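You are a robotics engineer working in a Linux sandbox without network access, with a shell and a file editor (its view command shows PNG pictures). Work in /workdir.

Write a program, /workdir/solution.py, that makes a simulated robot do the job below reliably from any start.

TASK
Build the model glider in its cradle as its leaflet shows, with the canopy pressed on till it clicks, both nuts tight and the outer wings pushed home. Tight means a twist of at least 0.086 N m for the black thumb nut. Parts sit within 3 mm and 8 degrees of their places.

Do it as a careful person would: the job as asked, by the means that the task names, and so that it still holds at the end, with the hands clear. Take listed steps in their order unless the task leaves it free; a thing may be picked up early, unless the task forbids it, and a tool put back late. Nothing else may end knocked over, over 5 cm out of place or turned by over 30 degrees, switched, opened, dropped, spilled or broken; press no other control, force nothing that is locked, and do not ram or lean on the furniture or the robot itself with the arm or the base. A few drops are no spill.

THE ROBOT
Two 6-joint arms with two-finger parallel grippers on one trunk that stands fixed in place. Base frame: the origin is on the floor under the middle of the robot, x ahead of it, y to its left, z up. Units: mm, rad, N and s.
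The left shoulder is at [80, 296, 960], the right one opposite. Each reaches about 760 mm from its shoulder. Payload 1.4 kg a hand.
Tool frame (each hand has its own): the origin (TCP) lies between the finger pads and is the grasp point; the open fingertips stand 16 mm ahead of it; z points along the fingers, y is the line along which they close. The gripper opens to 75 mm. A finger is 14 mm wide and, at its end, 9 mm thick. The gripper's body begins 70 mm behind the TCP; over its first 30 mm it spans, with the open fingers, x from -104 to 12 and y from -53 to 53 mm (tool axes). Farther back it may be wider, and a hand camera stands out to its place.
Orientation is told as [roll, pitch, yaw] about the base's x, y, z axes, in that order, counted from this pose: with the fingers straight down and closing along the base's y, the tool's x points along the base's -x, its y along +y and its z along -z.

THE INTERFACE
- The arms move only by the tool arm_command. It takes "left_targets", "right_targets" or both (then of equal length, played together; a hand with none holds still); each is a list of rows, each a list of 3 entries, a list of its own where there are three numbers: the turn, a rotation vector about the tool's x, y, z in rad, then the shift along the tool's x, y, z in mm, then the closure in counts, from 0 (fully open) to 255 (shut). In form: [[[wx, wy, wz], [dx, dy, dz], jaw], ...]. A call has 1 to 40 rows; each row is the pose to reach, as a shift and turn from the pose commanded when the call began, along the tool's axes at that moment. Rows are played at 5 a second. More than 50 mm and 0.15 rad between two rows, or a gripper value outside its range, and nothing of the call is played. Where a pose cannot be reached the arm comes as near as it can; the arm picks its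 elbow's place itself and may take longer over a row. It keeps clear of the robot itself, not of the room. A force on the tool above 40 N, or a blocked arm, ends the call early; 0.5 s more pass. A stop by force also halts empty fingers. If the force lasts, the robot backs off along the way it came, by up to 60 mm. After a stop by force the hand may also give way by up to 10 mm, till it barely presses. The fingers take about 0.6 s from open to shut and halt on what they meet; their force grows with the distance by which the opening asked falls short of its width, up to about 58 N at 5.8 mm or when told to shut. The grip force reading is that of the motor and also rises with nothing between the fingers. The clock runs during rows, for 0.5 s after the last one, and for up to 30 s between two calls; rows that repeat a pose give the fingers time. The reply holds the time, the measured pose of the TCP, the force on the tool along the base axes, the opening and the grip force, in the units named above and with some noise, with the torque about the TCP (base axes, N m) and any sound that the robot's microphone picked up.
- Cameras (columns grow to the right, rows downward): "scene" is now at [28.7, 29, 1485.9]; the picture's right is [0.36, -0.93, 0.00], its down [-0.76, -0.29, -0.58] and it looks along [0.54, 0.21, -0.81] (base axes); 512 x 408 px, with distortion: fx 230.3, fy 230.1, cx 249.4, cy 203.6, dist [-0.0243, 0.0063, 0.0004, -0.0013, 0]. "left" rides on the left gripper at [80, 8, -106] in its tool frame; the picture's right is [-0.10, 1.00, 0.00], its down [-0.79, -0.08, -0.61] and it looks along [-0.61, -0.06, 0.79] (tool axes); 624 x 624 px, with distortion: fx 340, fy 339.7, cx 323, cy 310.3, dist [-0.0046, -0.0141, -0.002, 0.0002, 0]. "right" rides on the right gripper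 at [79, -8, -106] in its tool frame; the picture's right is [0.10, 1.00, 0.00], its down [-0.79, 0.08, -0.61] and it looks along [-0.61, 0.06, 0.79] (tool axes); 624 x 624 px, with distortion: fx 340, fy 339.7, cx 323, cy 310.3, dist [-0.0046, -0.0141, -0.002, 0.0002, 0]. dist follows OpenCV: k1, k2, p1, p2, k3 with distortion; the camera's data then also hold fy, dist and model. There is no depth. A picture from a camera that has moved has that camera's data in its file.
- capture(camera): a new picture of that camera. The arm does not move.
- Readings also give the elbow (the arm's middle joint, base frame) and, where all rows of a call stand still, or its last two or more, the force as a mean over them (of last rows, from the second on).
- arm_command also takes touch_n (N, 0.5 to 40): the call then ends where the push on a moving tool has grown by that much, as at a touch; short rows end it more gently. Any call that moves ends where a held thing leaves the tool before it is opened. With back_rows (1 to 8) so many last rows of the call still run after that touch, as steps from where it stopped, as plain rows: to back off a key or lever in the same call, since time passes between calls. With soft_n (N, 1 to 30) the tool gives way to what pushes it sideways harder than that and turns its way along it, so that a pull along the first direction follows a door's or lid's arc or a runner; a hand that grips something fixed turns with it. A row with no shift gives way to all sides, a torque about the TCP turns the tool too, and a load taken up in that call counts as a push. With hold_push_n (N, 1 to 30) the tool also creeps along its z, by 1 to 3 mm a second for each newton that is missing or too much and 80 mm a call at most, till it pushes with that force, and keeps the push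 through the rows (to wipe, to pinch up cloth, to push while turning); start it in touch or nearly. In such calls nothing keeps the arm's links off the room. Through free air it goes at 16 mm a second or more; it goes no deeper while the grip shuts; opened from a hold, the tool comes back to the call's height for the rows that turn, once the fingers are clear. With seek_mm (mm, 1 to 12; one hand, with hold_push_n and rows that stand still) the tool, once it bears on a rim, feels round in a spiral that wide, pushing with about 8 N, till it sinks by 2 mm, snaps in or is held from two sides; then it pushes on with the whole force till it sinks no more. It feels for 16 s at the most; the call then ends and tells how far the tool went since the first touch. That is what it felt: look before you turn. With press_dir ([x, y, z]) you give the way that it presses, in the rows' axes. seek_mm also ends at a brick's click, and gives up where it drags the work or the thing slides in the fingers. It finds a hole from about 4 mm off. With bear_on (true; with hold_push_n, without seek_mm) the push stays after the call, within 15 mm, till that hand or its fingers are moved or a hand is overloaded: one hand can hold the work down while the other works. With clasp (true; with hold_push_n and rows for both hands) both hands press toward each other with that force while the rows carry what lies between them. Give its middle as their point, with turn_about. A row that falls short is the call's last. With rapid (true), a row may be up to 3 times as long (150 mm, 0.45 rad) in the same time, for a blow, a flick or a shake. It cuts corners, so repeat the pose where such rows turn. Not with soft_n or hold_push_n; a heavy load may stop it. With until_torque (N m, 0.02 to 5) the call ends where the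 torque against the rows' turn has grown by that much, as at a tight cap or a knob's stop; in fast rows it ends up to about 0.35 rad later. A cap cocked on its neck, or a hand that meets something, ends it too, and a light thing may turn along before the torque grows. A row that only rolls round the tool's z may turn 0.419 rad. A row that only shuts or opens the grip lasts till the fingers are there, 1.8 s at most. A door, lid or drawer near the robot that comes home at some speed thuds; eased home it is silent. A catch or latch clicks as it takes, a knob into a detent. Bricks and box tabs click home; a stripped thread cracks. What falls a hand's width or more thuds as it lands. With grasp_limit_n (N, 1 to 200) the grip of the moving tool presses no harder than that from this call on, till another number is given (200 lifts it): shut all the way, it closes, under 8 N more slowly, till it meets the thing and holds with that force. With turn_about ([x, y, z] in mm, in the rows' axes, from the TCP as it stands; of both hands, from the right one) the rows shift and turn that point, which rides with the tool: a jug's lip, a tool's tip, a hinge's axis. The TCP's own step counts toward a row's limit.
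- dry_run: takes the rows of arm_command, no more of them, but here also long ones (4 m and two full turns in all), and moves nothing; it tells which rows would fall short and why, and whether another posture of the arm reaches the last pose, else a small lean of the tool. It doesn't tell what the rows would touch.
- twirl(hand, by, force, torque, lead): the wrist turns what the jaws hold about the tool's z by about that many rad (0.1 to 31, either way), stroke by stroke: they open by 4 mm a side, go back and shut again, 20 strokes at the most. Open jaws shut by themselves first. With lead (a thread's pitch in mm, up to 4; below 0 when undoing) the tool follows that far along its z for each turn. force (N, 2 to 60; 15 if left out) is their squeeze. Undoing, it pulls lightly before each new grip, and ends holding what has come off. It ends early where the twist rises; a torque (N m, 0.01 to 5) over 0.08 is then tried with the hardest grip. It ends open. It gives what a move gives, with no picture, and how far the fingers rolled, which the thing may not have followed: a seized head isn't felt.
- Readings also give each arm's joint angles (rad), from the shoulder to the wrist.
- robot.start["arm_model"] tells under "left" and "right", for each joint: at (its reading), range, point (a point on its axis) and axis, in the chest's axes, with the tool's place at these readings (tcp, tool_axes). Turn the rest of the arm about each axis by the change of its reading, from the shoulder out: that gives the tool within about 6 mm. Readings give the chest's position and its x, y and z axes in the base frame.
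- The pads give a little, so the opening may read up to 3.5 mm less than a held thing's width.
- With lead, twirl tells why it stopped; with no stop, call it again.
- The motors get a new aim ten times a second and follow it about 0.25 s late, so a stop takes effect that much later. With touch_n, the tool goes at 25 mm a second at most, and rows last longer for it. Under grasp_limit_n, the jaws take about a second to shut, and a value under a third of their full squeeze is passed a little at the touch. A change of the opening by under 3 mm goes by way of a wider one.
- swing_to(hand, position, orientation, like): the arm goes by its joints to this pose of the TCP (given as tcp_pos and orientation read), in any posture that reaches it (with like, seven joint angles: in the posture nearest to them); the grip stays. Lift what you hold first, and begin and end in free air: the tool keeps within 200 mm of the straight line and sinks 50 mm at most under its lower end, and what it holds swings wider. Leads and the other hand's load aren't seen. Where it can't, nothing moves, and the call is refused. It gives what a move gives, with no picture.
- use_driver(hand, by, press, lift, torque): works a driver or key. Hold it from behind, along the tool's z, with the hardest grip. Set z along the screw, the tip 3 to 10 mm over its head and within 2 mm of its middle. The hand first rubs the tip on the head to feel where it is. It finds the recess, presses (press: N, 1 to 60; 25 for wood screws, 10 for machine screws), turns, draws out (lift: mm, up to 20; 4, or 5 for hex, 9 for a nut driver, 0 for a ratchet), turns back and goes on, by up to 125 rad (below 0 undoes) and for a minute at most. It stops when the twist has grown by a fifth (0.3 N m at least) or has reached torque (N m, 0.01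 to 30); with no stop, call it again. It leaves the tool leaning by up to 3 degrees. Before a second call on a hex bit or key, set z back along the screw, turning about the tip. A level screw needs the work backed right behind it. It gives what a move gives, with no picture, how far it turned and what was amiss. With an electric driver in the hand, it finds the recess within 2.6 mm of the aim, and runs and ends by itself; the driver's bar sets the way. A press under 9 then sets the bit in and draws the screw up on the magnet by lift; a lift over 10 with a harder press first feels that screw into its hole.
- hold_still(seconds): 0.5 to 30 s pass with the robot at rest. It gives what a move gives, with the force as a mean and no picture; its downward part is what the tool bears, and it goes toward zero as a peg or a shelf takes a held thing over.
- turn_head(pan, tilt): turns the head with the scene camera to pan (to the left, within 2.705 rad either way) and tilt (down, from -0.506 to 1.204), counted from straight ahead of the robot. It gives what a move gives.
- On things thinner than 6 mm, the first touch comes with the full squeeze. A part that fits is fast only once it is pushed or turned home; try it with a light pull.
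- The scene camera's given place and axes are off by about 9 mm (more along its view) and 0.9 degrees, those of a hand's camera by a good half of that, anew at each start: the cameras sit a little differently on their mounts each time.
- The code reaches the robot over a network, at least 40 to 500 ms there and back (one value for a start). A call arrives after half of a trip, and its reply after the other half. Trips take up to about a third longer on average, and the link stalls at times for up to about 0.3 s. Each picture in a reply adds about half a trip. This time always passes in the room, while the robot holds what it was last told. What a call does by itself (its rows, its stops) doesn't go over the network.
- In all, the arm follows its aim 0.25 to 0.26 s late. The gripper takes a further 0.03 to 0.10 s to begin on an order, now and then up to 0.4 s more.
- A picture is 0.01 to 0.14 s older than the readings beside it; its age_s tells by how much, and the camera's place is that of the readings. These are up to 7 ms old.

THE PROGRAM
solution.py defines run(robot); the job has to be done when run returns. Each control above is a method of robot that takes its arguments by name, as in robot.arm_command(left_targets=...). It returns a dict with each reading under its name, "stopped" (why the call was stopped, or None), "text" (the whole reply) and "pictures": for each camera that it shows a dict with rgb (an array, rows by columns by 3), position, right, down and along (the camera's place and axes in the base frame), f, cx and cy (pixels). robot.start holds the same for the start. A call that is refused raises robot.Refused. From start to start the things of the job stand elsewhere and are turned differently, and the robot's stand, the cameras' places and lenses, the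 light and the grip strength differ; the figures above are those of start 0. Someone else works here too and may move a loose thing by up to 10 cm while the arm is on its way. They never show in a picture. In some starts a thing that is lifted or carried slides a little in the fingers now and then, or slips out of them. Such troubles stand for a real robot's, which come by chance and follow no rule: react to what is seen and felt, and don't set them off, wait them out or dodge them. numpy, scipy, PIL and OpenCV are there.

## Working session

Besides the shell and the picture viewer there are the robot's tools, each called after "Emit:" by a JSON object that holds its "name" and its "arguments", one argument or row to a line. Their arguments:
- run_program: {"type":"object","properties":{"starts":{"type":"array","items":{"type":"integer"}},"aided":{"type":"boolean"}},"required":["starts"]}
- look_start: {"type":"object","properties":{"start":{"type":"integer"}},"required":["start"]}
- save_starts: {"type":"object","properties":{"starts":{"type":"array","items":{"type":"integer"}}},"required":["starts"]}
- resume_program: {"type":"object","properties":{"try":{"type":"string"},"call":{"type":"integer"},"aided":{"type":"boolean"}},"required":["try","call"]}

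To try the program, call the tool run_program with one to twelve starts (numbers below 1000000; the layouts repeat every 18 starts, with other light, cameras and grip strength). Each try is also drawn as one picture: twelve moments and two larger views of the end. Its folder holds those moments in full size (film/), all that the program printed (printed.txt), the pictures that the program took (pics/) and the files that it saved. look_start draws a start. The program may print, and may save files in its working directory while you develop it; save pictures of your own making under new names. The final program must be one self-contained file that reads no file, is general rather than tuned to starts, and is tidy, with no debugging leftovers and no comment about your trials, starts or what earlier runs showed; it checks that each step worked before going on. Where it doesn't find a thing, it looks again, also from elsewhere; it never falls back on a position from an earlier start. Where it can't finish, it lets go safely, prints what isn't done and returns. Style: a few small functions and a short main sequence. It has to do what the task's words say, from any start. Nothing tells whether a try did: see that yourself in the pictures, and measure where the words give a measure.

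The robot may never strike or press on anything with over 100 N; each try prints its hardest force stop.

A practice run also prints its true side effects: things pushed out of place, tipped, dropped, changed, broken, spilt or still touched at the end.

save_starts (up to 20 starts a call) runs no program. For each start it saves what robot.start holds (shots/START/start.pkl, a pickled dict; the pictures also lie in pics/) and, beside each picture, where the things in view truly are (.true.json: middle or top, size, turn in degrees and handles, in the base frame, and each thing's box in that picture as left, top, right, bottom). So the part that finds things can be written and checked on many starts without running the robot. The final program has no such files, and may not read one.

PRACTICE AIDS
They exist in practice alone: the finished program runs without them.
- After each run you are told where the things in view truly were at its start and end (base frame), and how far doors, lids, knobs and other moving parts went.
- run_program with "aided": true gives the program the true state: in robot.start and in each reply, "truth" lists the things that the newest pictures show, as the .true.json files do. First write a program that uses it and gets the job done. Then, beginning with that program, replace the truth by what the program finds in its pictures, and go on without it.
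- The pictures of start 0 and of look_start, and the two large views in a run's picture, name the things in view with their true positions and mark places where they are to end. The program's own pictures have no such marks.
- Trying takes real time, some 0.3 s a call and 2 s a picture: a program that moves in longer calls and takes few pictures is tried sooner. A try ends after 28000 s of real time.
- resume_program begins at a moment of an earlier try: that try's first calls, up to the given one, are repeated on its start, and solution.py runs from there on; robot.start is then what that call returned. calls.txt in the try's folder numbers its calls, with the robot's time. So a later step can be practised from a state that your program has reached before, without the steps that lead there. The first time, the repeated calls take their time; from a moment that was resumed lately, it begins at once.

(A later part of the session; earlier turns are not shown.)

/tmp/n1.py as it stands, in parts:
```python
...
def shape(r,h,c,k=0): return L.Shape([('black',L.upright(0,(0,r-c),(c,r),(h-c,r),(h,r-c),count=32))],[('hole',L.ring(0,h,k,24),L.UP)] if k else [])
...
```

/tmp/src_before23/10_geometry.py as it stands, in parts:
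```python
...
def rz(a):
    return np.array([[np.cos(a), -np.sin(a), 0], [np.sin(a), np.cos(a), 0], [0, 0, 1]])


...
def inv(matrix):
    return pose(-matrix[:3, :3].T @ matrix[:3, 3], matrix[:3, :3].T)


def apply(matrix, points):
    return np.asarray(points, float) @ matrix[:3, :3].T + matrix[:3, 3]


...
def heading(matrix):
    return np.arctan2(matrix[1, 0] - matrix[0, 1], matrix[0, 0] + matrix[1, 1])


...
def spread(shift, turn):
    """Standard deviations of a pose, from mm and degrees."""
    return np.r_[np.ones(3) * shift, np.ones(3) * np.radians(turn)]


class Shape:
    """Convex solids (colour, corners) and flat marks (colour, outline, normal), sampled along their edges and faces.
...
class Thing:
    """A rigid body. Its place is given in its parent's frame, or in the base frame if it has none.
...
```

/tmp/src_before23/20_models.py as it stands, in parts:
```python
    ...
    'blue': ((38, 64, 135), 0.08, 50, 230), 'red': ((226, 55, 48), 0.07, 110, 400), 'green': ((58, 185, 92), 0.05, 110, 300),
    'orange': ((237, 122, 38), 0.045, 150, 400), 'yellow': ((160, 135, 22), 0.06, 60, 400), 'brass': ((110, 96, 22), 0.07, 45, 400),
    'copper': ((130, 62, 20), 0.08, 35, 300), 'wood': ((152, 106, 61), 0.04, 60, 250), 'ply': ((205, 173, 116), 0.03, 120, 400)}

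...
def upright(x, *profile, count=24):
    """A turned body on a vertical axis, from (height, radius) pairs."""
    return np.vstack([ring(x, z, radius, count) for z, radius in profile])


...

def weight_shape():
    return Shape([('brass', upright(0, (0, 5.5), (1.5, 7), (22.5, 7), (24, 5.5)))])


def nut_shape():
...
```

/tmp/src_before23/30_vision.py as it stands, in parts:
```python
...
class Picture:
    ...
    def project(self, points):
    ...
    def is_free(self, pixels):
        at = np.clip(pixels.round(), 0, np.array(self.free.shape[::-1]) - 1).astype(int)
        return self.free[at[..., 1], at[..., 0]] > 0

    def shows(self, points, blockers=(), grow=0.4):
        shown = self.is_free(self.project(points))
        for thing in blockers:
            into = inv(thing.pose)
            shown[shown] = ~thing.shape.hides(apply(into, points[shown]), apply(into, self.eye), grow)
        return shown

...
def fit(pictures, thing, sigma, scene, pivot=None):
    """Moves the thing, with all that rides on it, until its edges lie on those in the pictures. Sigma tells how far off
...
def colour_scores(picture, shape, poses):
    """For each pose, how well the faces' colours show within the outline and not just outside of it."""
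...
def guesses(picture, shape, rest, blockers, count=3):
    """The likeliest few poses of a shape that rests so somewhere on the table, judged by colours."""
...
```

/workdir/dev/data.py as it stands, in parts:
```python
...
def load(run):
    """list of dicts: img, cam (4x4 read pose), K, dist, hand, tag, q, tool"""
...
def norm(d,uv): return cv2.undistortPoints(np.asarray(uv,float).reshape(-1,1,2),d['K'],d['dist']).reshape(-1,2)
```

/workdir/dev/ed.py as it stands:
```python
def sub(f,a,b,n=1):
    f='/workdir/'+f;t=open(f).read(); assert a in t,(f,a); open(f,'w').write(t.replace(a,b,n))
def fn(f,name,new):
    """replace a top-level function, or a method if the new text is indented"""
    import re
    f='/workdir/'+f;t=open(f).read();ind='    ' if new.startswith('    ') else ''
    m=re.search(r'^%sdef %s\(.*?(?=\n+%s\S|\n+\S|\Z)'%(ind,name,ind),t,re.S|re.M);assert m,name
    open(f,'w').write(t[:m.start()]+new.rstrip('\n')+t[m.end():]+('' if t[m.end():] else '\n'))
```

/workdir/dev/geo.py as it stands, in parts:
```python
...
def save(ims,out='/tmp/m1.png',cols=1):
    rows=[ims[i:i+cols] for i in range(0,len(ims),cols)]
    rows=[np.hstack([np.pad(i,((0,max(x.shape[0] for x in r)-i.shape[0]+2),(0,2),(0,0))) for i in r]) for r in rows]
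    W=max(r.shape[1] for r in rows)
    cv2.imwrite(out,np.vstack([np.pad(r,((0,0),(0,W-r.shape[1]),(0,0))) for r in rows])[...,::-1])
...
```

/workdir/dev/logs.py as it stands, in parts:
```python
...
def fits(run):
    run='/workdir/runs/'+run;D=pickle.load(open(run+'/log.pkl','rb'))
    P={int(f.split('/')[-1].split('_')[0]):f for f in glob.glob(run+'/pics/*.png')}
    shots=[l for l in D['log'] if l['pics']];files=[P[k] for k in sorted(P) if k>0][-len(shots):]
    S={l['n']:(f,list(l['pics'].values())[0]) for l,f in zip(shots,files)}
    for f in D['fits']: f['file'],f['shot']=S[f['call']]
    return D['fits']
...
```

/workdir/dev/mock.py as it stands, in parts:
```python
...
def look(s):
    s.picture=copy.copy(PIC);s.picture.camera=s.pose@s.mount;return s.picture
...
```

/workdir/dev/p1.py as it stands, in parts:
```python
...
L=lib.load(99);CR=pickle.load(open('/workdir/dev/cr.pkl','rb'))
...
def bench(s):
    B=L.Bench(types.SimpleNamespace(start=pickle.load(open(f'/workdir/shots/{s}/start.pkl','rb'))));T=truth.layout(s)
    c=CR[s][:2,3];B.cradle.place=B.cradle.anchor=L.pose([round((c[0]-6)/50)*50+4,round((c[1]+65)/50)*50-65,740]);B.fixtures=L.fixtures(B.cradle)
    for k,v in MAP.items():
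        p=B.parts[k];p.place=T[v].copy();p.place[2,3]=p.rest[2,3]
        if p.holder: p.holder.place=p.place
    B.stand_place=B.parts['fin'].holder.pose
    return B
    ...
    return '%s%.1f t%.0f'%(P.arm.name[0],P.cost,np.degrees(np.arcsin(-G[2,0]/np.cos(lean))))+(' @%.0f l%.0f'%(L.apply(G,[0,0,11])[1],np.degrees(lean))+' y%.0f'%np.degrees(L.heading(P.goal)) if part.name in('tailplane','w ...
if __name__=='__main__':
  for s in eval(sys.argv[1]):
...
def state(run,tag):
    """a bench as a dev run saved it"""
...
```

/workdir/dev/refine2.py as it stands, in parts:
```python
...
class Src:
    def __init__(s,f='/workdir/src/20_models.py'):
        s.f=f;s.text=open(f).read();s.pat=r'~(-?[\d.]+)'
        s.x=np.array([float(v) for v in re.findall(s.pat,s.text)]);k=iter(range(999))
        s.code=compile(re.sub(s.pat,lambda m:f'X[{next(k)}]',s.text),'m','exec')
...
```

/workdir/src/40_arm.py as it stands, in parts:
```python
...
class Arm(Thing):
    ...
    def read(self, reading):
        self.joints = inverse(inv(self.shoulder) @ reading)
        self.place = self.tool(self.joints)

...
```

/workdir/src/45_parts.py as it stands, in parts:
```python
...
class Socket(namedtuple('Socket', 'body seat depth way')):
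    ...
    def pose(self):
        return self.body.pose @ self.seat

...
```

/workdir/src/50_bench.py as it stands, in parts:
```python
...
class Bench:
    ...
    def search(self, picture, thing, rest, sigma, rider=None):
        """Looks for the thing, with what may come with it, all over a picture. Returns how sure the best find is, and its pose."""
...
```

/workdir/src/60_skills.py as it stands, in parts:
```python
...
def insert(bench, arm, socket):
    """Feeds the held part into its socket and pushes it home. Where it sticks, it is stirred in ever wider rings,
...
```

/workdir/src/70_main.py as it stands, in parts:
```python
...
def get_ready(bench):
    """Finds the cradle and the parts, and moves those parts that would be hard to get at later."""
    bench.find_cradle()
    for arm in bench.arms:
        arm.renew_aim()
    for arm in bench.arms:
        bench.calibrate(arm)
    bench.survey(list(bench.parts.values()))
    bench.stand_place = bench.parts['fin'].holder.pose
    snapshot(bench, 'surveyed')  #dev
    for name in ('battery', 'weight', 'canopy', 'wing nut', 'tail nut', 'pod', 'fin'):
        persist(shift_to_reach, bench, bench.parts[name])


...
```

```bash
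cd /workdir; export OMP_NUM_THREADS=1; python3 dev/fits.py 260 023_35:38-73:weight; cp /tmp/m1.png /tmp/m2.png; python3 dev/fits.py -390 023_35:49-49:weight 023_35:73-73:weight 023_23:101-101:holder 023_23:113-124:holder; sed -n '/STOPOVER fin/,$p' runs/023_start23/notes.txt | grep "PECK\|TROUB\|STOP" | cut -c1-100 | head -20; sed -n '1,/^def guesses/p' src/30_vision.py
```

```text
85 STOPOVER fin left 1.1 [561.8 225.8 757.3 0.0 -0.0 -0.0] !!
105 PECK fin [1.3 0.5 0.0] st 0 left 20.2 !!
107 PECK fin [-0.5 0.8 0.0] st 0 left 14.3 !!
109 PECK fin [-1.2 0.6 -0.0] st 0 left 8.2 !!
111 PECK fin [0.7 0.2 0.0] st 0 left 1.7 !!
113 PECK fin [2.6 -0.1 0.0] st 1 left 0.5 !!
115 PECK fin [4.1 -0.3 0.0] st 0 left -0.4 !!
117 PECK fin [4.9 0.1 0.0] st 1 left -0.3 !!
119 PECK fin [6.2 -0.5 0.0] st 2 left -0.5 !!
124 TROUBLE fin the fin's holder does not show in its place !!
132 PECK fin [0.2 0.7 0.0] st 0 left 17.5 !!
134 PECK fin [1.1 0.4 0.0] st 0 left 14.8 !!
136 PECK fin [1.1 0.4 0.0] st 0 left 12.7 !!
138 PECK fin [1.6 0.4 0.0] st 0 left 11.4 !!
140 PECK fin [0.5 0.5 0.0] st 0 left 8.0 !!
142 PECK fin [1.3 0.2 0.0] st 0 left 5.1 !!
144 PECK fin [0.4 0.3 0.0] st 0 left 0.8 !!
146 PECK fin [2.2 -0.1 0.0] st 1 left 0.3 !!
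148 PECK fin [8.8 0.1 0.0] st 2 left 1.2 !!
157 PECK fin [-1.4 -0.3 -0.0] st 0 left 15.3 !!
# ---------------------------------------------------------------- vision

class Picture:
    """A picture with its camera's pose, its colours balanced on the green mat."""

    def __init__(self, shot, camera):
        self.camera, self.maps = camera, {}
        self.matrix = np.array([[shot['f'], 0, shot['cx']], [0, shot['fy'], shot['cy']], [0, 0, 1]])
        self.dist = np.array(shot['dist'], float)
        self.rgb = shot['rgb'].astype('f4')
        hue, saturation, value = cv2.split(cv2.cvtColor(self.rgb, cv2.COLOR_RGB2HSV))
        mat = (abs(hue - 145) < 30) & (abs(saturation - 0.37) < 0.17) & (value > 40)
        gain = COLOURS['mat'][0] / np.median(self.rgb[mat], axis=0) if mat.mean() > 0.02 else np.ones(3)
        self.tint, self.light = tint_and_light(cv2.GaussianBlur(self.rgb, (0, 0), 0.6) * gain.astype('f4'))
        self.free = np.pad(np.ones(np.array(mat.shape) - 12, 'u1'), 6)

    @property
    def eye(self):
        return self.camera[:3, 3]

    def cover(self, things):
        """Leaves out the part of the picture that these things take up."""
        for thing in things:
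            for _, corners in thing.shape.solids[:1 if thing.name in ('left', 'right') else None]:
                outline = cv2.convexHull(self.project(apply(thing.pose, corners)).clip(-3000, 3000).round().astype('i4'))
                cv2.fillConvexPoly(self.free, outline, 0)
                cv2.polylines(self.free, [outline], True, 0, 6)

    def project(self, points):
        local = (points - self.eye) @ self.camera[:3, :3]
        x, y = (local[..., k] / np.maximum(local[..., 2], 1e-3) for k in (0, 1))
        k1, k2, p1, p2, _ = self.dist
        r2 = np.minimum(x * x + y * y, 2.5)
        radial = 1 + k1 * r2 + k2 * r2 * r2
        u, v = x * radial + 2 * p1 * x * y + p2 * (r2 + 2 * x * x), y * radial + p1 * (r2 + 2 * y * y) + 2 * p2 * x * y
        return np.stack([u, v], -1) * np.diag(self.matrix)[:2] + self.matrix[:2, 2]

    def is_free(self, pixels):
        at = np.clip(pixels.round(), 0, np.array(self.free.shape[::-1]) - 1).astype(int)
        return self.free[at[..., 1], at[..., 0]] > 0

    def shows(self, points, blockers=(), grow=0.4):
        shown = self.is_free(self.project(points))
        for thing in blockers:
            into = inv(thing.pose)
            shown[shown] = ~thing.shape.hides(apply(into, points[shown]), apply(into, self.eye), grow)
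        return shown

    def likeness(self, colour):
        """For each pixel, from 0 to 1, how well it suits the colour."""
        if colour not in self.maps:
            rgb, tolerance, darkest, lightest = COLOURS[colour]
            off_tint = norm(self.tint - tint_and_light(np.array(rgb, 'f4'))[0], axis=-1) / tolerance
            off_light = (self.light - np.clip(self.light, np.log(darkest + 10), np.log(lightest + 10))) / 0.15
            self.maps[colour] = np.exp(-0.5 * (off_tint ** 2 + off_light ** 2)).astype('f4')
        return self.maps[colour]

    def suits(self, colours, pixels):
        """The likeness at rows of pixels, each row for its own colour."""
        result = np.zeros(pixels.shape[:2], 'f4')
        for colour in set(colours):
            result[colours == colour] = pick(self.likeness(colour), pixels[colours == colour])
        return result


def camera_pose(shot):
    return pose(shot['position'], Rotation.from_matrix(np.c_[shot['right'], shot['down'], shot['along']]).as_matrix())


def tint_and_light(rgb):
    return (rgb + 12) / (rgb + 12).sum(-1, keepdims=True), np.log(rgb.max(-1) + 10)


def pick(image, pixels, kind=cv2.INTER_LINEAR):
    return cv2.remap(image, pixels.astype('f4'), None, kind, borderMode=cv2.BORDER_REPLICATE)


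def trace(picture, thing, scene):
    """The thing's edge samples that the picture should show: points, pixels, outward normals in the picture,
    their shift per mm of the point's shift, lengths in pixels, colours, and which lie on the silhouette."""
    shape, where = thing.shape, thing.pose
    index, rim = shape.outline(apply(inv(where), picture.eye))
    points = apply(where, shape.points[index])
    shown = picture.shows(points, [other for other in scene if other is not thing])
    index, rim, points = index[shown], rim[shown], points[shown]
    pixels = picture.project(points)
    slope = np.stack([(picture.project(points + 0.01 * axis) - pixels) / 0.01 for axis in np.eye(3)], 2)
    along, outward = (np.einsum('nij,nj->ni', slope, v[index] @ where[:3, :3].T) for v in (shape.along, shape.outward))
    normal = unit(along[:, ::-1] * (1, -1))
    normal *= np.where((normal * outward).sum(1) < 0, -1, 1)[:, None]
    length = norm(along, axis=1) * shape.length[index]
    return points, pixels, normal, np.einsum('ni,nij->nj', normal, slope), length, shape.colour[index], rim, index


def edge_profile(picture, pixels, normal, colours, reach):
    """Along each normal, in half pixels out to the reach: the picture's gradient, and from 0 to 1 how much it looks like that edge."""
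    offsets = np.arange(-reach - 0.5, reach + 0.6, 0.5)
    line = pixels[:, None] + offsets[:, None] * normal[:, None]
    across = (normal[:, ::-1] * (1, -1))[:, None]
    rgb = sum(pick(picture.rgb, line + k * across, cv2.INTER_CUBIC) for k in (-1, 0, 1)) / 3
    gradient = norm(rgb[:, 2:] - rgb[:, :-2], axis=2)
    inside = picture.suits(colours, line[:, 1:-1] - 1.8 * normal[:, None])
    peak = gradient >= maximum_filter1d(gradient, 5, axis=1)
    strength = np.maximum(gradient - 3, 0)
    return gradient, peak * strength / (strength + 8) * (0.3 + 0.7 * inside)


def gather(pictures, things, scene, pivot, reach):
    """For all shown edge samples: their outward shift in pixels per step of the pivot, their weights and their profiles."""
    rows = []
    for picture, thing in product(pictures, things):
        points, pixels, normal, slope, length, colours, rim, _ = trace(picture, thing, scene)
        if len(points):
            shift = np.c_[slope @ pivot[:3, :3], np.cross(points - pivot[:3, 3], slope) @ pivot[:3, :3], rim]
            rows.append((shift, np.minimum(length, 4), *edge_profile(picture, pixels, normal, colours, reach)))
    return [np.concatenate(column) for column in zip(*rows)]


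def coarse_step(shift, weight, likely, sigma, reach):
    """The step that lays the most edge samples on likely edges, by an annealed random search."""
    random = np.random.default_rng(0)
    rows = random.choice(len(weight), 250, p=weight / weight.sum())
    shift, likely = shift[rows, :6], likely[rows]
    steps = random.normal(size=(3000, 6)) * sigma * random.uniform(0.3, 1.3, (3000, 1))
    for blur in np.geomspace(max(reach / 8, 1.2), 0.8, 5):
        near = np.exp(-0.5 * (np.arange(-6, 6.1, 0.5) / blur) ** 2)
        padded = np.pad(likely, ((0, 0), (13, 13)))
        table = (sliding_window_view(padded, len(near), axis=1) * near).max(2)
        at = np.clip(np.rint(2 * (steps @ shift.T + reach) + 1).astype(int), 0, table.shape[1] - 1)
        score = 60 * table[np.arange(len(rows)), at].mean(1) - 0.5 * ((steps / sigma) ** 2).sum(1)
        best = steps[np.argsort(-score)[:60]]
        scatter = np.linalg.inv(6 * shift.T @ shift / len(rows) / blur ** 2 + np.diag(4 / sigma ** 2))
        steps = np.vstack([best, np.repeat(best, 16, 0) + random.normal(size=(960, 6)) @ np.linalg.cholesky(scatter).T])
    return best[0]


def nearest_edges(gradient, likely, reach):
    """For each profile, the offset of its likeliest edge near the middle, and how likely that is."""
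    offsets = np.arange(-reach, reach + 0.1, 0.5)
    at = 1 + (likely * np.exp(-0.5 * (offsets / (0.55 * reach)) ** 2))[:, 1:-1].argmax(1)
    before, here, after = (gradient[np.arange(len(at)), at + k] for k in (-1, 0, 1))
    fraction = np.clip(0.25 * (before - after) / np.minimum(before + after - 2 * here, -1e-6), -0.25, 0.25)
    return offsets[at] + fraction, likely[np.arange(len(at)), at]


def fit(pictures, thing, sigma, scene, pivot=None):
    """Moves the thing, with all that rides on it, until its edges lie on those in the pictures. Sigma tells how far off
    it may be, along and about the pivot's axes. Returns the share of its outline that the pictures bear out."""
    things = [other for other in scene if other.rides_on(thing)]
    pivot = pose(thing.middle, thing.pose[:3, :3]) if pivot is None else pivot
    grip, step = inv(pivot) @ thing.pose, np.zeros(7)
    prior = np.diag(np.r_[sigma, 0.25] ** -2.0)
    for stage, reach in enumerate((2, 0, 4, 3, 2.5, 2.5)):
        reach = reach or np.clip(np.ceil(2.5 * np.percentile(norm(shift[:, :6] * sigma, axis=1), 80)), 5, 40)
        rows = gather(pictures, things, scene, pivot @ from_step(step), reach)
        if not rows or rows[1].sum() < 25:
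            return 0.0
        shift, weight, gradient, likely = rows
        if stage == 1:
            step[:6] = coarse_step(shift, weight, likely, sigma, reach)
        elif stage > 1:
            offset, sure = nearest_edges(gradient, likely, reach)
            offset, change = offset - shift[:, 6] * step[6], np.zeros(7)
            for _ in range(4):
                miss = offset - shift @ change
                trust = weight * sure / (1 + (miss / (reach / 4)) ** 2) ** 2 / (1 + weight.sum() / 1200)
                change = np.linalg.solve(shift.T * trust @ shift + prior, shift.T @ (trust * offset) - prior @ step)
            step += change
        thing.put(pivot @ from_step(step) @ grip, thing.parent)
    return float(np.average(np.minimum(sure / 0.5, 1) * np.exp(-0.5 * (miss / 0.9) ** 2), weights=weight))


def colour_scores(picture, shape, poses):
    """For each pose, how well the faces' colours show within the outline and not just outside of it."""
    skin = np.flatnonzero((shape.skin_colour != '') & (shape.distance(shape.skin) > -0.2))[:110]
    edge = np.random.default_rng(0).choice(np.flatnonzero((shape.normal1 != shape.normal2).any(1) & (shape.colour != '')), 260)
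    turns, shifts = poses[:, :3, :3], poses[:, None, :3, 3]
    view = unit(np.einsum('nji,nj->ni', turns, picture.eye - poses[:, :3, 3]) - shape.middle)
    margin = 2 + 2 * norm(picture.eye - poses[0, :3, 3]) / picture.matrix[0, 0]
    facing = np.maximum(shape.skin_normal[skin] @ view.T, 0)
    on_rim = (shape.normal1[edge] @ view.T) * (shape.normal2[edge] @ view.T) < 0
    inside, outside = (picture.project(points @ turns.transpose(0, 2, 1) + shifts).transpose(1, 0, 2)
                       for points in (shape.skin[skin], shape.points[edge] + margin * unit(shape.outward[edge])))
    within = np.where(picture.is_free(inside), picture.suits(shape.skin_colour[skin], inside), 0.3)
    beyond = np.where(picture.is_free(outside), picture.suits(shape.colour[edge], outside), 0.3)
    return (within * facing).sum(0) / (facing.sum(0) + 1e-6) * (1 - (beyond * on_rim).sum(0) / (on_rim.sum(0) + 1e-6))


def level_poses(places, rest):
    """The resting pose, turned about the vertical and shifted, for rows of (x, y, heading)."""
    poses = np.tile(np.eye(4), (len(places), 1, 1))
    poses[:, :3, :3], poses[:, :2, 3] = Rotation.from_euler('z', places[:, 2:]).as_matrix(), places[:, :2]
    return poses @ rest


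def guesses(picture, shape, rest, blockers, count=3):
```

View /tmp/m2.png

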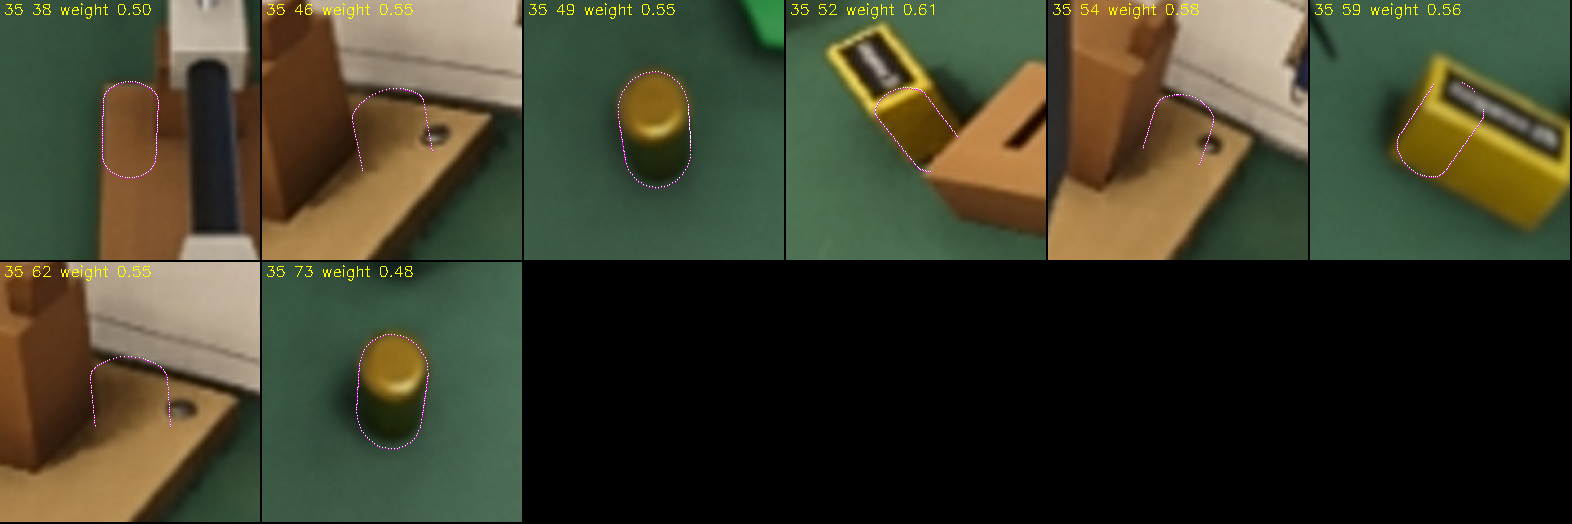

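View /tmp/m1.png

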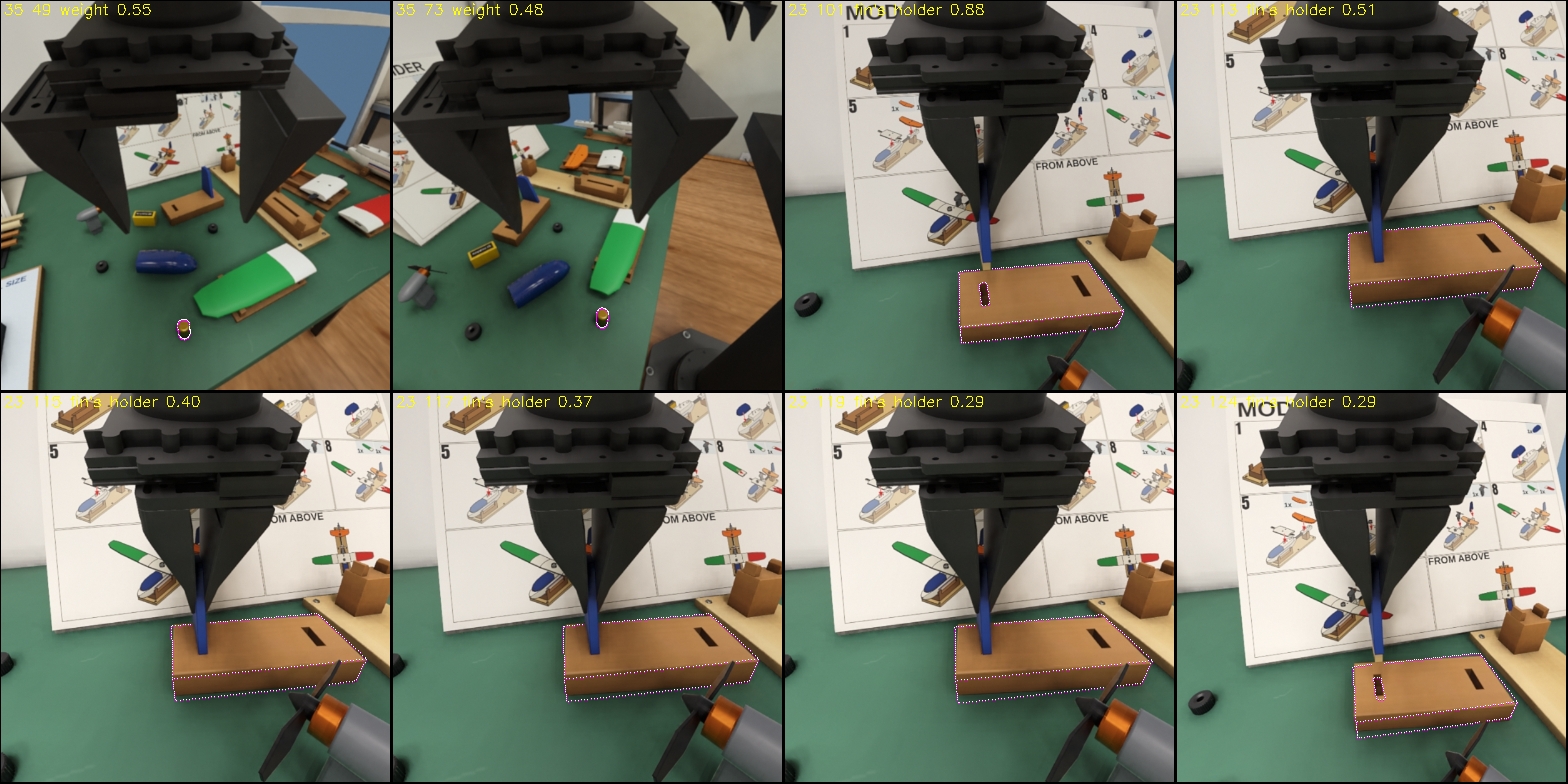

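```bash
cd /workdir; for d in runs/02[0-3]_*; do echo -n "$d:$(ls $d/pics 2>/dev/null | grep -c png) "; done; echo; cat dev/logs.py; python3 - <<'E'
import pickle
D=pickle.load(open('/workdir/runs/023_start35/log.pkl','rb'))
e=[l for l in D['log'] if l['name']=='capture'][20]
print(e['pics'].keys(),list(e['pics'].values())[0].keys()); print(e['rep']['truth'][0])
E
df -h /workdir | tail -1; nproc
```

```text
runs/020_start5:0 runs/021_start0:0 runs/021_start10:0 runs/021_start12:0 runs/021_start14:0 runs/021_start3:0 runs/021_start4:0 runs/021_start5:0 runs/021_start8:0 runs/022_start18:406 runs/022_start19:486 runs/022_start21:231 runs/022_start26:315 runs/022_start28:236 runs/022_start32:268 runs/023_start23:78 runs/023_start25:115 runs/023_start31:247 runs/023_start35:33 runs/023_start36:126 runs/023_start37:73 runs/023_start39:126 runs/023_start44:117 
"""pictures and fits of dev runs"""
import sys,pickle,glob,cv2,numpy as np
sys.path.insert(0,'/workdir/dev')
import lib
from geo import save
def fits(run):
    run='/workdir/runs/'+run;D=pickle.load(open(run+'/log.pkl','rb'))
    P={int(f.split('/')[-1].split('_')[0]):f for f in glob.glob(run+'/pics/*.png')}
    shots=[l for l in D['log'] if l['pics']];files=[P[k] for k in sorted(P) if k>0][-len(shots):]
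    S={l['n']:(f,list(l['pics'].values())[0]) for l,f in zip(shots,files)}
    for f in D['fits']: f['file'],f['shot']=S[f['call']]
    return D['fits']
def picture(L,f):
    p=L.Picture(dict(f['shot'],rgb=cv2.imread(f['file'])[...,::-1].copy()),f['camera']);p.free=np.unpackbits(f['free'])[:p.free.size].reshape(p.free.shape).copy();return p
def ortho(p,T,O,u,v,ur,vr,s=6,grid=10,label=''):
    A,B=np.meshgrid(np.arange(ur[0],ur[1],1/s),np.arange(vr[1],vr[0],-1/s))
    X=np.array(O)+A[...,None]*np.array(u)+B[...,None]*np.array(v)
    im=cv2.remap(p.rgb.astype('u1'),p.project(X@T[:3,:3].T+T[:3,3]).astype('f4'),None,cv2.INTER_CUBIC)
    for a in range(int(np.ceil(ur[0]/grid))*grid,int(ur[1]),grid):
        x=int(round((a-ur[0])*s));cv2.putText(im,str(a),(x-10,im.shape[0]-4),0,0.38,(0,255,255))
        for b in range(int(np.ceil(vr[0]/grid))*grid,int(vr[1]),grid): cv2.drawMarker(im,(x,int(round((vr[1]-b)*s))),(255,0,255),cv2.MARKER_CROSS,4)
    for b in range(int(np.ceil(vr[0]/grid))*grid,int(vr[1]),grid): cv2.putText(im,str(b),(0,int((vr[1]-b)*s)+4),0,0.38,(0,255,255))
    cv2.putText(im,label,(30,12),0,0.45,(255,255,0));return im
dict_keys(['right']) dict_keys(['position', 'right', 'down', 'along', 'f', 'cx', 'cy', 'fy', 'dist', 'model', 'age_s', 'call'])
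{'name': 'white fuselage', 'centre': [499.0, -374.0, 783.0], 'size': [36.0, 349.0, 73.0], 'yaw': -91.0, 'tilt': 0, 'foot_top_z': [747.0, 820.0]}
/dev/vda        252G  3.4G   78G   5% /
2
```

```bash
cd /workdir; export OMP_NUM_THREADS=1; cat > dev/det.py <<'E'
"""survey pictures of dev runs with the places of the parts; candidates for a detector"""
import sys,glob,pickle,os; sys.path.insert(0,'/workdir/dev')
from p1 import *
import cv2,logs
cv2.setNumThreads(1)
def shots(run):
    run='/workdir/runs/'+run;D=pickle.load(open(run+'/log.pkl','rb'))
    P={int(f.split('/')[-1].split('_')[0]):f for f in glob.glob(run+'/pics/*.png')}
    S=[l for l in D['log'] if l['pics']];files=[P[k] for k in sorted(P) if k>0][-len(S):]
    return [(l['n'],list(l['pics'])[0],f,list(l['pics'].values())[0],l) for l,f in zip(S,files)],D
def picture(B,s):
    n,cam,f,shot,l=s;arm=B.arms[cam=='right'];shot=dict(shot,rgb=cv2.imread(f)[...,::-1].copy())
    arm.robot=types.SimpleNamespace(capture=lambda camera:dict(pictures={cam:shot}));return arm.look()
def survey(run):
    r=run.replace('_start','_');S,D=shots(run)
    B=state(r,'surveyed');end=pickle.load(open('/workdir/runs/%s/state_surveyed.pkl'%run,'rb'))['call']
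    return B,[s for s in S if s[1]!='scene' and 12<s[0]<=end]
RUNS=[os.path.basename(os.path.dirname(f)) for f in sorted(glob.glob('/workdir/runs/02[2-9]*/state_surveyed.pkl')) if len(glob.glob(os.path.dirname(f)+'/pics/*.png'))>20]
def candidates(B,p,part,others):
    for g in L.guesses(p,part.shape,part.upright,others):
        t=L.Thing(part.name,part.shape,g)
        for sc in (1,.5): q=L.fit([p],t,L.spread((4,4,1),(.3,.3,5))*sc,[t,*others],L.pose(t.middle,L.rz(L.heading(g@L.inv(part.upright)))))
        yield t,q
if __name__=='__main__':
    out=[];k=int(sys.argv[1])
    for run in RUNS[k::2]:
        B,S=survey(run)
        for s in S[-9:]:
            p=picture(B,s)
            for name in sys.argv[2].split(','):
                part=B.parts[name];twins=[o for o in B.parts.values() if o.name[-3:]==name[-3:] and 'nut' in name or o is part]
                for t,q in candidates(B,p,part,[B.cradle]):
                    shown=p.shows(L.apply(t.pose,t.shape.skin),[B.cradle]).mean()
                    out.append(dict(run=run,n=s[0],name=name,q=q,c=L.colour_scores(p,t.shape,t.pose[None])[0],shown=shown,d=min(np.linalg.norm(t.middle-o.middle) for o in twins),dist=np.linalg.norm(t.middle-p.eye),pose=t.pose,
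                      turn=np.degrees(abs((L.heading(t.pose)-L.heading(part.pose)+np.pi)%(2*np.pi)-np.pi)),uv=p.project(t.middle),file=s[2]))
    pickle.dump(out,open('/tmp/det%d.pkl'%k,'wb'))
E
time (for k in 0 1; do python3 dev/det.py $k "weight,battery,pod,wing nut,canopy,fin,tailplane,wing centre,green wing" & done; wait)
cat > /tmp/t3.py <<'E'
import pickle,numpy as np
O=[x for k in (0,1) for x in pickle.load(open('/tmp/det%d.pkl'%k,'rb')) if x['shown']>0.5 and x['dist']<480]
for n in dict.fromkeys(x['name'] for x in O):
    sym=n in('weight','wing nut','battery')
    T=[x for x in O if x['name']==n and x['d']<7 and (sym or x['turn']<15)];F=[x for x in O if x['name']==n and not(x['d']<12 and (sym or x['turn']<15))]
    f=lambda X,k,p:np.round(np.percentile([k(x) for x in X],p),2) if X else None
    print(n,len(T),len(F))
    for lab,k in (('q',lambda x:x['q']),('c',lambda x:x['c']),('q+c/2',lambda x:x['q']+x['c']/2)): print('   ',lab,'true',f(T,k,[0,10,50]),'false',f(F,k,[50,90,99,100]))
E
python3 /tmp/t3.py
```

```text
weight 82 180
    q true [0.22 0.63 0.69] false [0.39 0.54 0.8  0.85]
    c true [0.34 0.48 0.56] false [0.31 0.51 0.58 0.61]
    q+c/2 true [0.41 0.9  0.97] false [0.57 0.78 0.99 1.01]
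battery 37 94
    q true [0.25 0.34 0.82] false [0.21 0.33 0.41 0.47]
    c true [0.2  0.33 0.38] false [0.3  0.42 0.46 0.49]
    q+c/2 true [0.36 0.54 1.01] false [0.35 0.52 0.61 0.68]
pod 24 217
    q true [0.39 0.58 0.64] false [0.2  0.31 0.37 0.44]
    c true [0.29 0.35 0.43] false [0.34 0.45 0.51 0.54]
    q+c/2 true [0.65 0.78 0.85] false [0.36 0.49 0.58 0.59]
wing nut 144 132
    q true [0.72 0.94 0.98] false [0.36 0.5  0.64 0.97]
    c true [0.52 0.7  0.77] false [0.51 0.63 0.74 0.77]
    q+c/2 true [0.99 1.31 1.36] false [0.61 0.81 1.01 1.33]
canopy 21 125
    q true [0.69 0.8  0.86] false [0.33 0.49 0.9  0.93]
    c true [0.46 0.61 0.73] false [0.46 0.67 0.8  0.85]
    q+c/2 true [0.92 1.14 1.22] false [0.55 0.81 1.28 1.31]
fin 45 180
    q true [0.66 0.81 0.9 ] false [0.34 0.48 0.79 0.87]
    c true [0.33 0.44 0.59] false [0.54 0.67 0.76 0.79]
    q+c/2 true [0.86 1.08 1.18] false [0.61 0.78 1.14 1.26]
wing centre 55 189
    q true [0.78 0.82 0.88] false [0.37 0.54 0.6  0.68]
    c true [0.66 0.69 0.79] false [0.55 0.69 0.77 0.79]
    q+c/2 true [1.13 1.21 1.26] false [0.63 0.87 0.97 1.01]
tailplane 57 89
    q true [0.36 0.82 0.93] false [0.38 0.47 0.49 0.5 ]
    c true [0.21 0.35 0.74] false [0.48 0.67 0.73 0.74]
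    q+c/2 true [0.46 1.01 1.29] false [0.63 0.75 0.78 0.84]
green wing 19 54
    q true [0.8  0.82 0.94] false [0.16 0.29 0.36 0.37]
    c true [0.52 0.72 0.85] false [0.33 0.53 0.56 0.57]
    q+c/2 true [1.08 1.22 1.35] false [0.31 0.54 0.6  0.62]
real	4m53.387s
user	8m34.655s
sys	0m18.473s
```

```bash
cd /workdir; cat > /tmp/t4.py <<'E'
import pickle,numpy as np,cv2,sys
sys.path.insert(0,'/workdir/dev')
from geo import save
O=[x for k in (0,1) for x in pickle.load(open('/tmp/det%d.pkl'%k,'rb')) if x['shown']>0.5 and x['dist']<480]
def crop(x,r):
    im=cv2.imread(x['file'])[...,::-1];s=100/r;c=x['uv']
    im=cv2.warpAffine(im,np.array([[-s,0,100+s*c[0]],[0,-s,100+s*c[1]]]),(200,200),flags=cv2.INTER_CUBIC)
    cv2.putText(im,'%s q%.2f d%.0f t%.0f'%(x['run'][9:],x['q'],x['d'],x['turn']),(2,12),0,.42,(255,255,0));cv2.drawMarker(im,(100,100),(255,0,255),0,6);return im
ims=[]
for n,true,r in (('weight',0,35),('weight',1,35),('canopy',0,70),('fin',0,60),('battery',1,45)):
    sym=n in('weight','wing nut','battery')
    X=[x for x in O if x['name']==n and ((x['d']<7 and (sym or x['turn']<15)) if true else not(x['d']<12 and (sym or x['turn']<15)))]
    ims+=[crop(x,r) for x in sorted(X,key=lambda x:x['q']*(1 if true else -1))[:8]]
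save(ims,'/tmp/m1.png',8)
E
python3 /tmp/t4.py
```

```text
(no output)
```

View /tmp/m1.png

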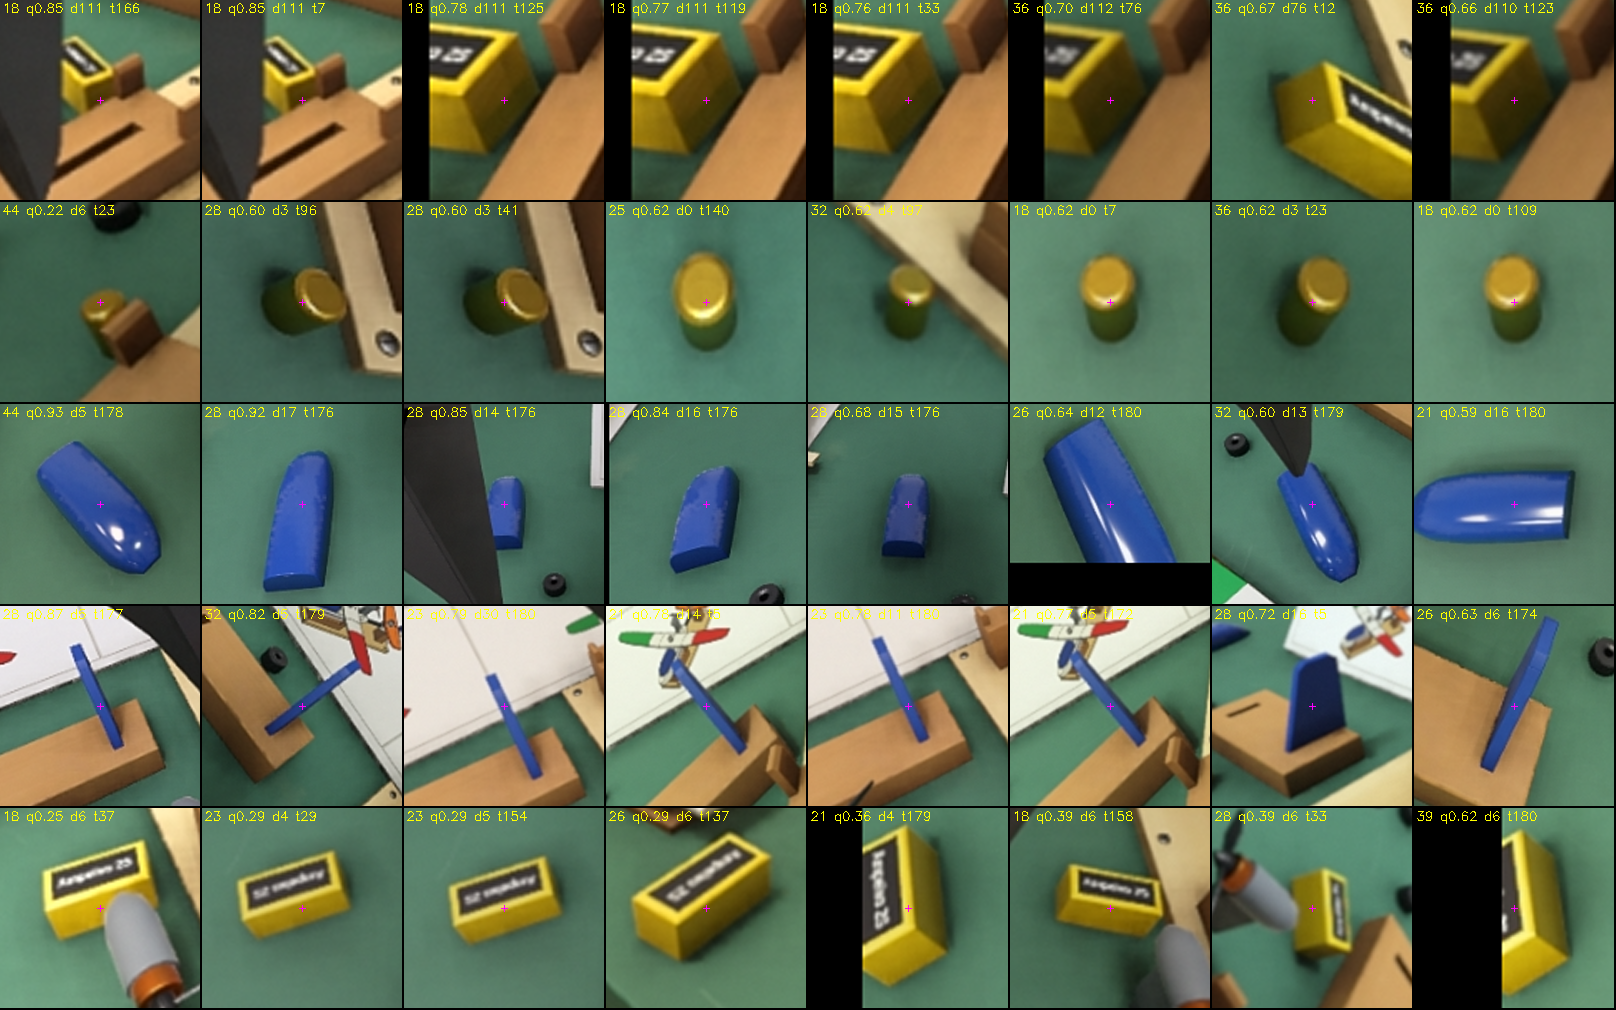

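```bash
cd /workdir; export OMP_NUM_THREADS=1; cat dev/ed.py; cat > /tmp/t5.py <<'E'
import sys; sys.path.insert(0,'/workdir/dev')
from det import *
# colours of the weight's side and top, loose and in the hand
side=[];top=[];rows=[]
for run in RUNS+['023_start35']:
    for f in logs.fits(run):
        if f['name']=='weight' and f['q']>0.45 and (run!='023_start35' or f['at'] in(49,73)) and (f['at']>60 or run=='023_start35' or f['q']>0.62):
            p=logs.picture(L,f);T=f['pose'];e=L.apply(L.inv(T),p.eye);a=np.arctan2(e[1],e[0])
            S=np.array([(7*np.cos(a+d),7*np.sin(a+d),z) for d in(-1.1,1.1,0) for z in(4,10,16)]);U=np.array([(3*np.cos(d),3*np.sin(d),24) for d in range(6)])
            for P,o in((S,side),(U,top)):
                uv=p.project(L.apply(T,P));ok=p.is_free(uv)&(uv>0).all(1)&(uv<623).all(1);uv=uv[ok].astype(int)
                if ok.any(): o.append((T[2,3]>745,*np.median(p.tint[uv[:,1],uv[:,0]],0),np.exp(np.median(p.light[uv[:,1],uv[:,0]]))-10))
np.set_printoptions(precision=2,suppress=True)
for n,o in(('side',side),('top',top)):
    o=np.array(o)
    for h in(0,1): print(n,h,(o[:,0]==h).sum());print(np.percentile(o[o[:,0]==h,1:],[3,20,50,80,97],axis=0).T)
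E
python3 /tmp/t5.py
```

```text
def sub(f,a,b,n=1):
    f='/workdir/'+f;t=open(f).read(); assert a in t,(f,a); open(f,'w').write(t.replace(a,b,n))
def fn(f,name,new):
    """replace a top-level function, or a method if the new text is indented"""
    import re
    f='/workdir/'+f;t=open(f).read();ind='    ' if new.startswith('    ') else ''
    m=re.search(r'^%sdef %s\(.*?(?=\n+%s\S|\n+\S|\Z)'%(ind,name,ind),t,re.S|re.M);assert m,name
    open(f,'w').write(t[:m.start()]+new.rstrip('\n')+t[m.end():]+('' if t[m.end():] else '\n'))
side 0 43
[[  0.3    0.32   0.34   0.38   0.45]
 [  0.33   0.41   0.43   0.44   0.44]
 [  0.2    0.22   0.23   0.25   0.29]
 [ 39.28  47.07  51.72  67.67 133.92]]
side 1 124
[[  0.34   0.36   0.42   0.46   0.48]
 [  0.33   0.34   0.36   0.39   0.45]
 [  0.15   0.17   0.2    0.27   0.32]
 [ 54.74  97.49 126.55 150.1  185.54]]
top 0 43
[[  0.44   0.46   0.48   0.49   0.5 ]
 [  0.34   0.38   0.38   0.39   0.4 ]
 [  0.12   0.13   0.13   0.14   0.21]
 [116.92 146.58 166.25 183.51 213.64]]
top 1 124
[[  0.43   0.47   0.49   0.49   0.5 ]
 [  0.37   0.37   0.38   0.38   0.39]
 [  0.12   0.13   0.14   0.14   0.18]
 [ 68.64 126.63 149.13 163.82 184.31]]
```

```bash
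cd /workdir; export OMP_NUM_THREADS=1; cp -r src /tmp/src_before24; python3 - <<'E'
import sys; sys.path.insert(0,'dev')
from ed import *
import re
t=open('src/20_models.py').read()
print(re.search(r'def weight_shape.*?\n\n',t,re.S)[0])
fn('src/20_models.py','weight_shape','''def weight_shape():
    """The weight, whose bright side mirrors the mat."""
    return Shape([('olive', upright(0, (0, 5.5), (1.5, 7), (22, 7))), ('brass', upright(0, (22, 7), (22.5, 7), (24, 5.5)))])
''')
sub('src/20_models.py',"'brass': ((110, 96, 22), 0.07, 45, 400),","'brass': ((165, 128, 38), 0.045, 65, 400),")
sub('src/20_models.py',"    'copper':","    'olive': ((66, 72, 33), 0.07, 30, 400), 'copper':")
E
(for k in 0 1; do python3 dev/det.py $k "weight" & done; wait); python3 /tmp/t3.py
```

```text
def weight_shape():
    return Shape([('brass', upright(0, (0, 5.5), (1.5, 7), (22.5, 7), (24, 5.5)))])


weight 58 197
    q true [0.65 0.67 0.75] false [0.31 0.45 0.54 0.59]
    c true [0.43 0.47 0.53] false [0.32 0.36 0.39 0.4 ]
    q+c/2 true [0.91 0.94 1.02] false [0.47 0.62 0.7  0.77]
```

```bash
cd /workdir; export OMP_NUM_THREADS=1; cat > /tmp/t6.py <<'E'
import sys; sys.path.insert(0,'/workdir/dev')
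from det import *
O=[x for k in (0,1) for x in pickle.load(open('/tmp/det%d.pkl'%k,'rb'))]
o=[]
for run in RUNS:
    B,S=survey(run);w=B.parts['weight']
    for s in S[-9:]:
        p=picture(B,s)
        if p.shows(L.apply(w.pose,w.shape.skin),[t for t in B.things if t is not w]).mean()>0.8:
            o.append('%d:%.2f'%(np.linalg.norm(w.middle-p.eye),max([x['q'] for x in O if x['run']==run and x['n']==s[0] and x['d']<12] or [0])))
print(' '.join(o))
B=bench(0);w=B.parts['weight'];R=[]
for run in RUNS+['023_start35']:
    for f in logs.fits(run):
        if f['name']=='weight' and (f['at']>80 or run=='023_start35' and f['at'] in(49,73)):
            p=logs.picture(L,f);sh={t.name:t.shape for t in B.things}
            sc=[L.Thing(n,sh[n],T) for n,T in f['scene'].items() if n!='weight'];t=L.Thing('weight',w.shape,f['before'])
            q=L.fit([p],t,L.spread(1.2,1),[t,*sc]);R.append((f['q'],q,f['pose'][2,3]>745,np.linalg.norm(t.middle-L.apply(f['pose'],w.shape.middle))))
            if run=='023_start35': print(R[-1])
R=np.array(R);np.set_printoptions(precision=2)
for h in(0,1): print(np.percentile(R[R[:,2]==h],[2,10,50,90],axis=0).T[[0,1,3]])
E
python3 /tmp/t6.py
```

```text
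304:0.72 333:0.73 348:0.84 358:0.75 336:0.65 486:0.00 574:0.00 338:0.00 350:0.74 274:0.77 389:0.00 323:0.84 467:0.00 313:0.77 461:0.00 327:0.00 291:0.74 354:0.69 290:0.00 341:0.75 426:0.00 344:0.68 411:0.84 290:0.00 356:0.75 444:0.00 402:0.00 290:0.73 330:0.78 342:0.72 418:0.80 330:0.00 440:0.00 428:0.00 398:0.00 297:0.68 375:0.00 332:0.00 296:0.69 349:0.90 369:0.81 743:0.00 579:0.00 340:0.83 353:0.77 274:0.79 422:0.00 643:0.00 292:0.00 329:0.00 335:0.67 425:0.00
(0.5478809904579804, 0.5566714707584222, np.False_, np.float64(0.7595250261116142))
(0.4843518832732633, 0.5210197330393133, np.False_, np.float64(0.3097917310035117))
[[0.48 0.49 0.62 0.69]
 [0.23 0.48 0.8  0.85]
 [0.04 0.07 0.16 1.16]]
[[0.   0.   0.73 0.9 ]
 [0.   0.43 0.58 0.81]
 [0.   0.05 0.47 2.53]]
```

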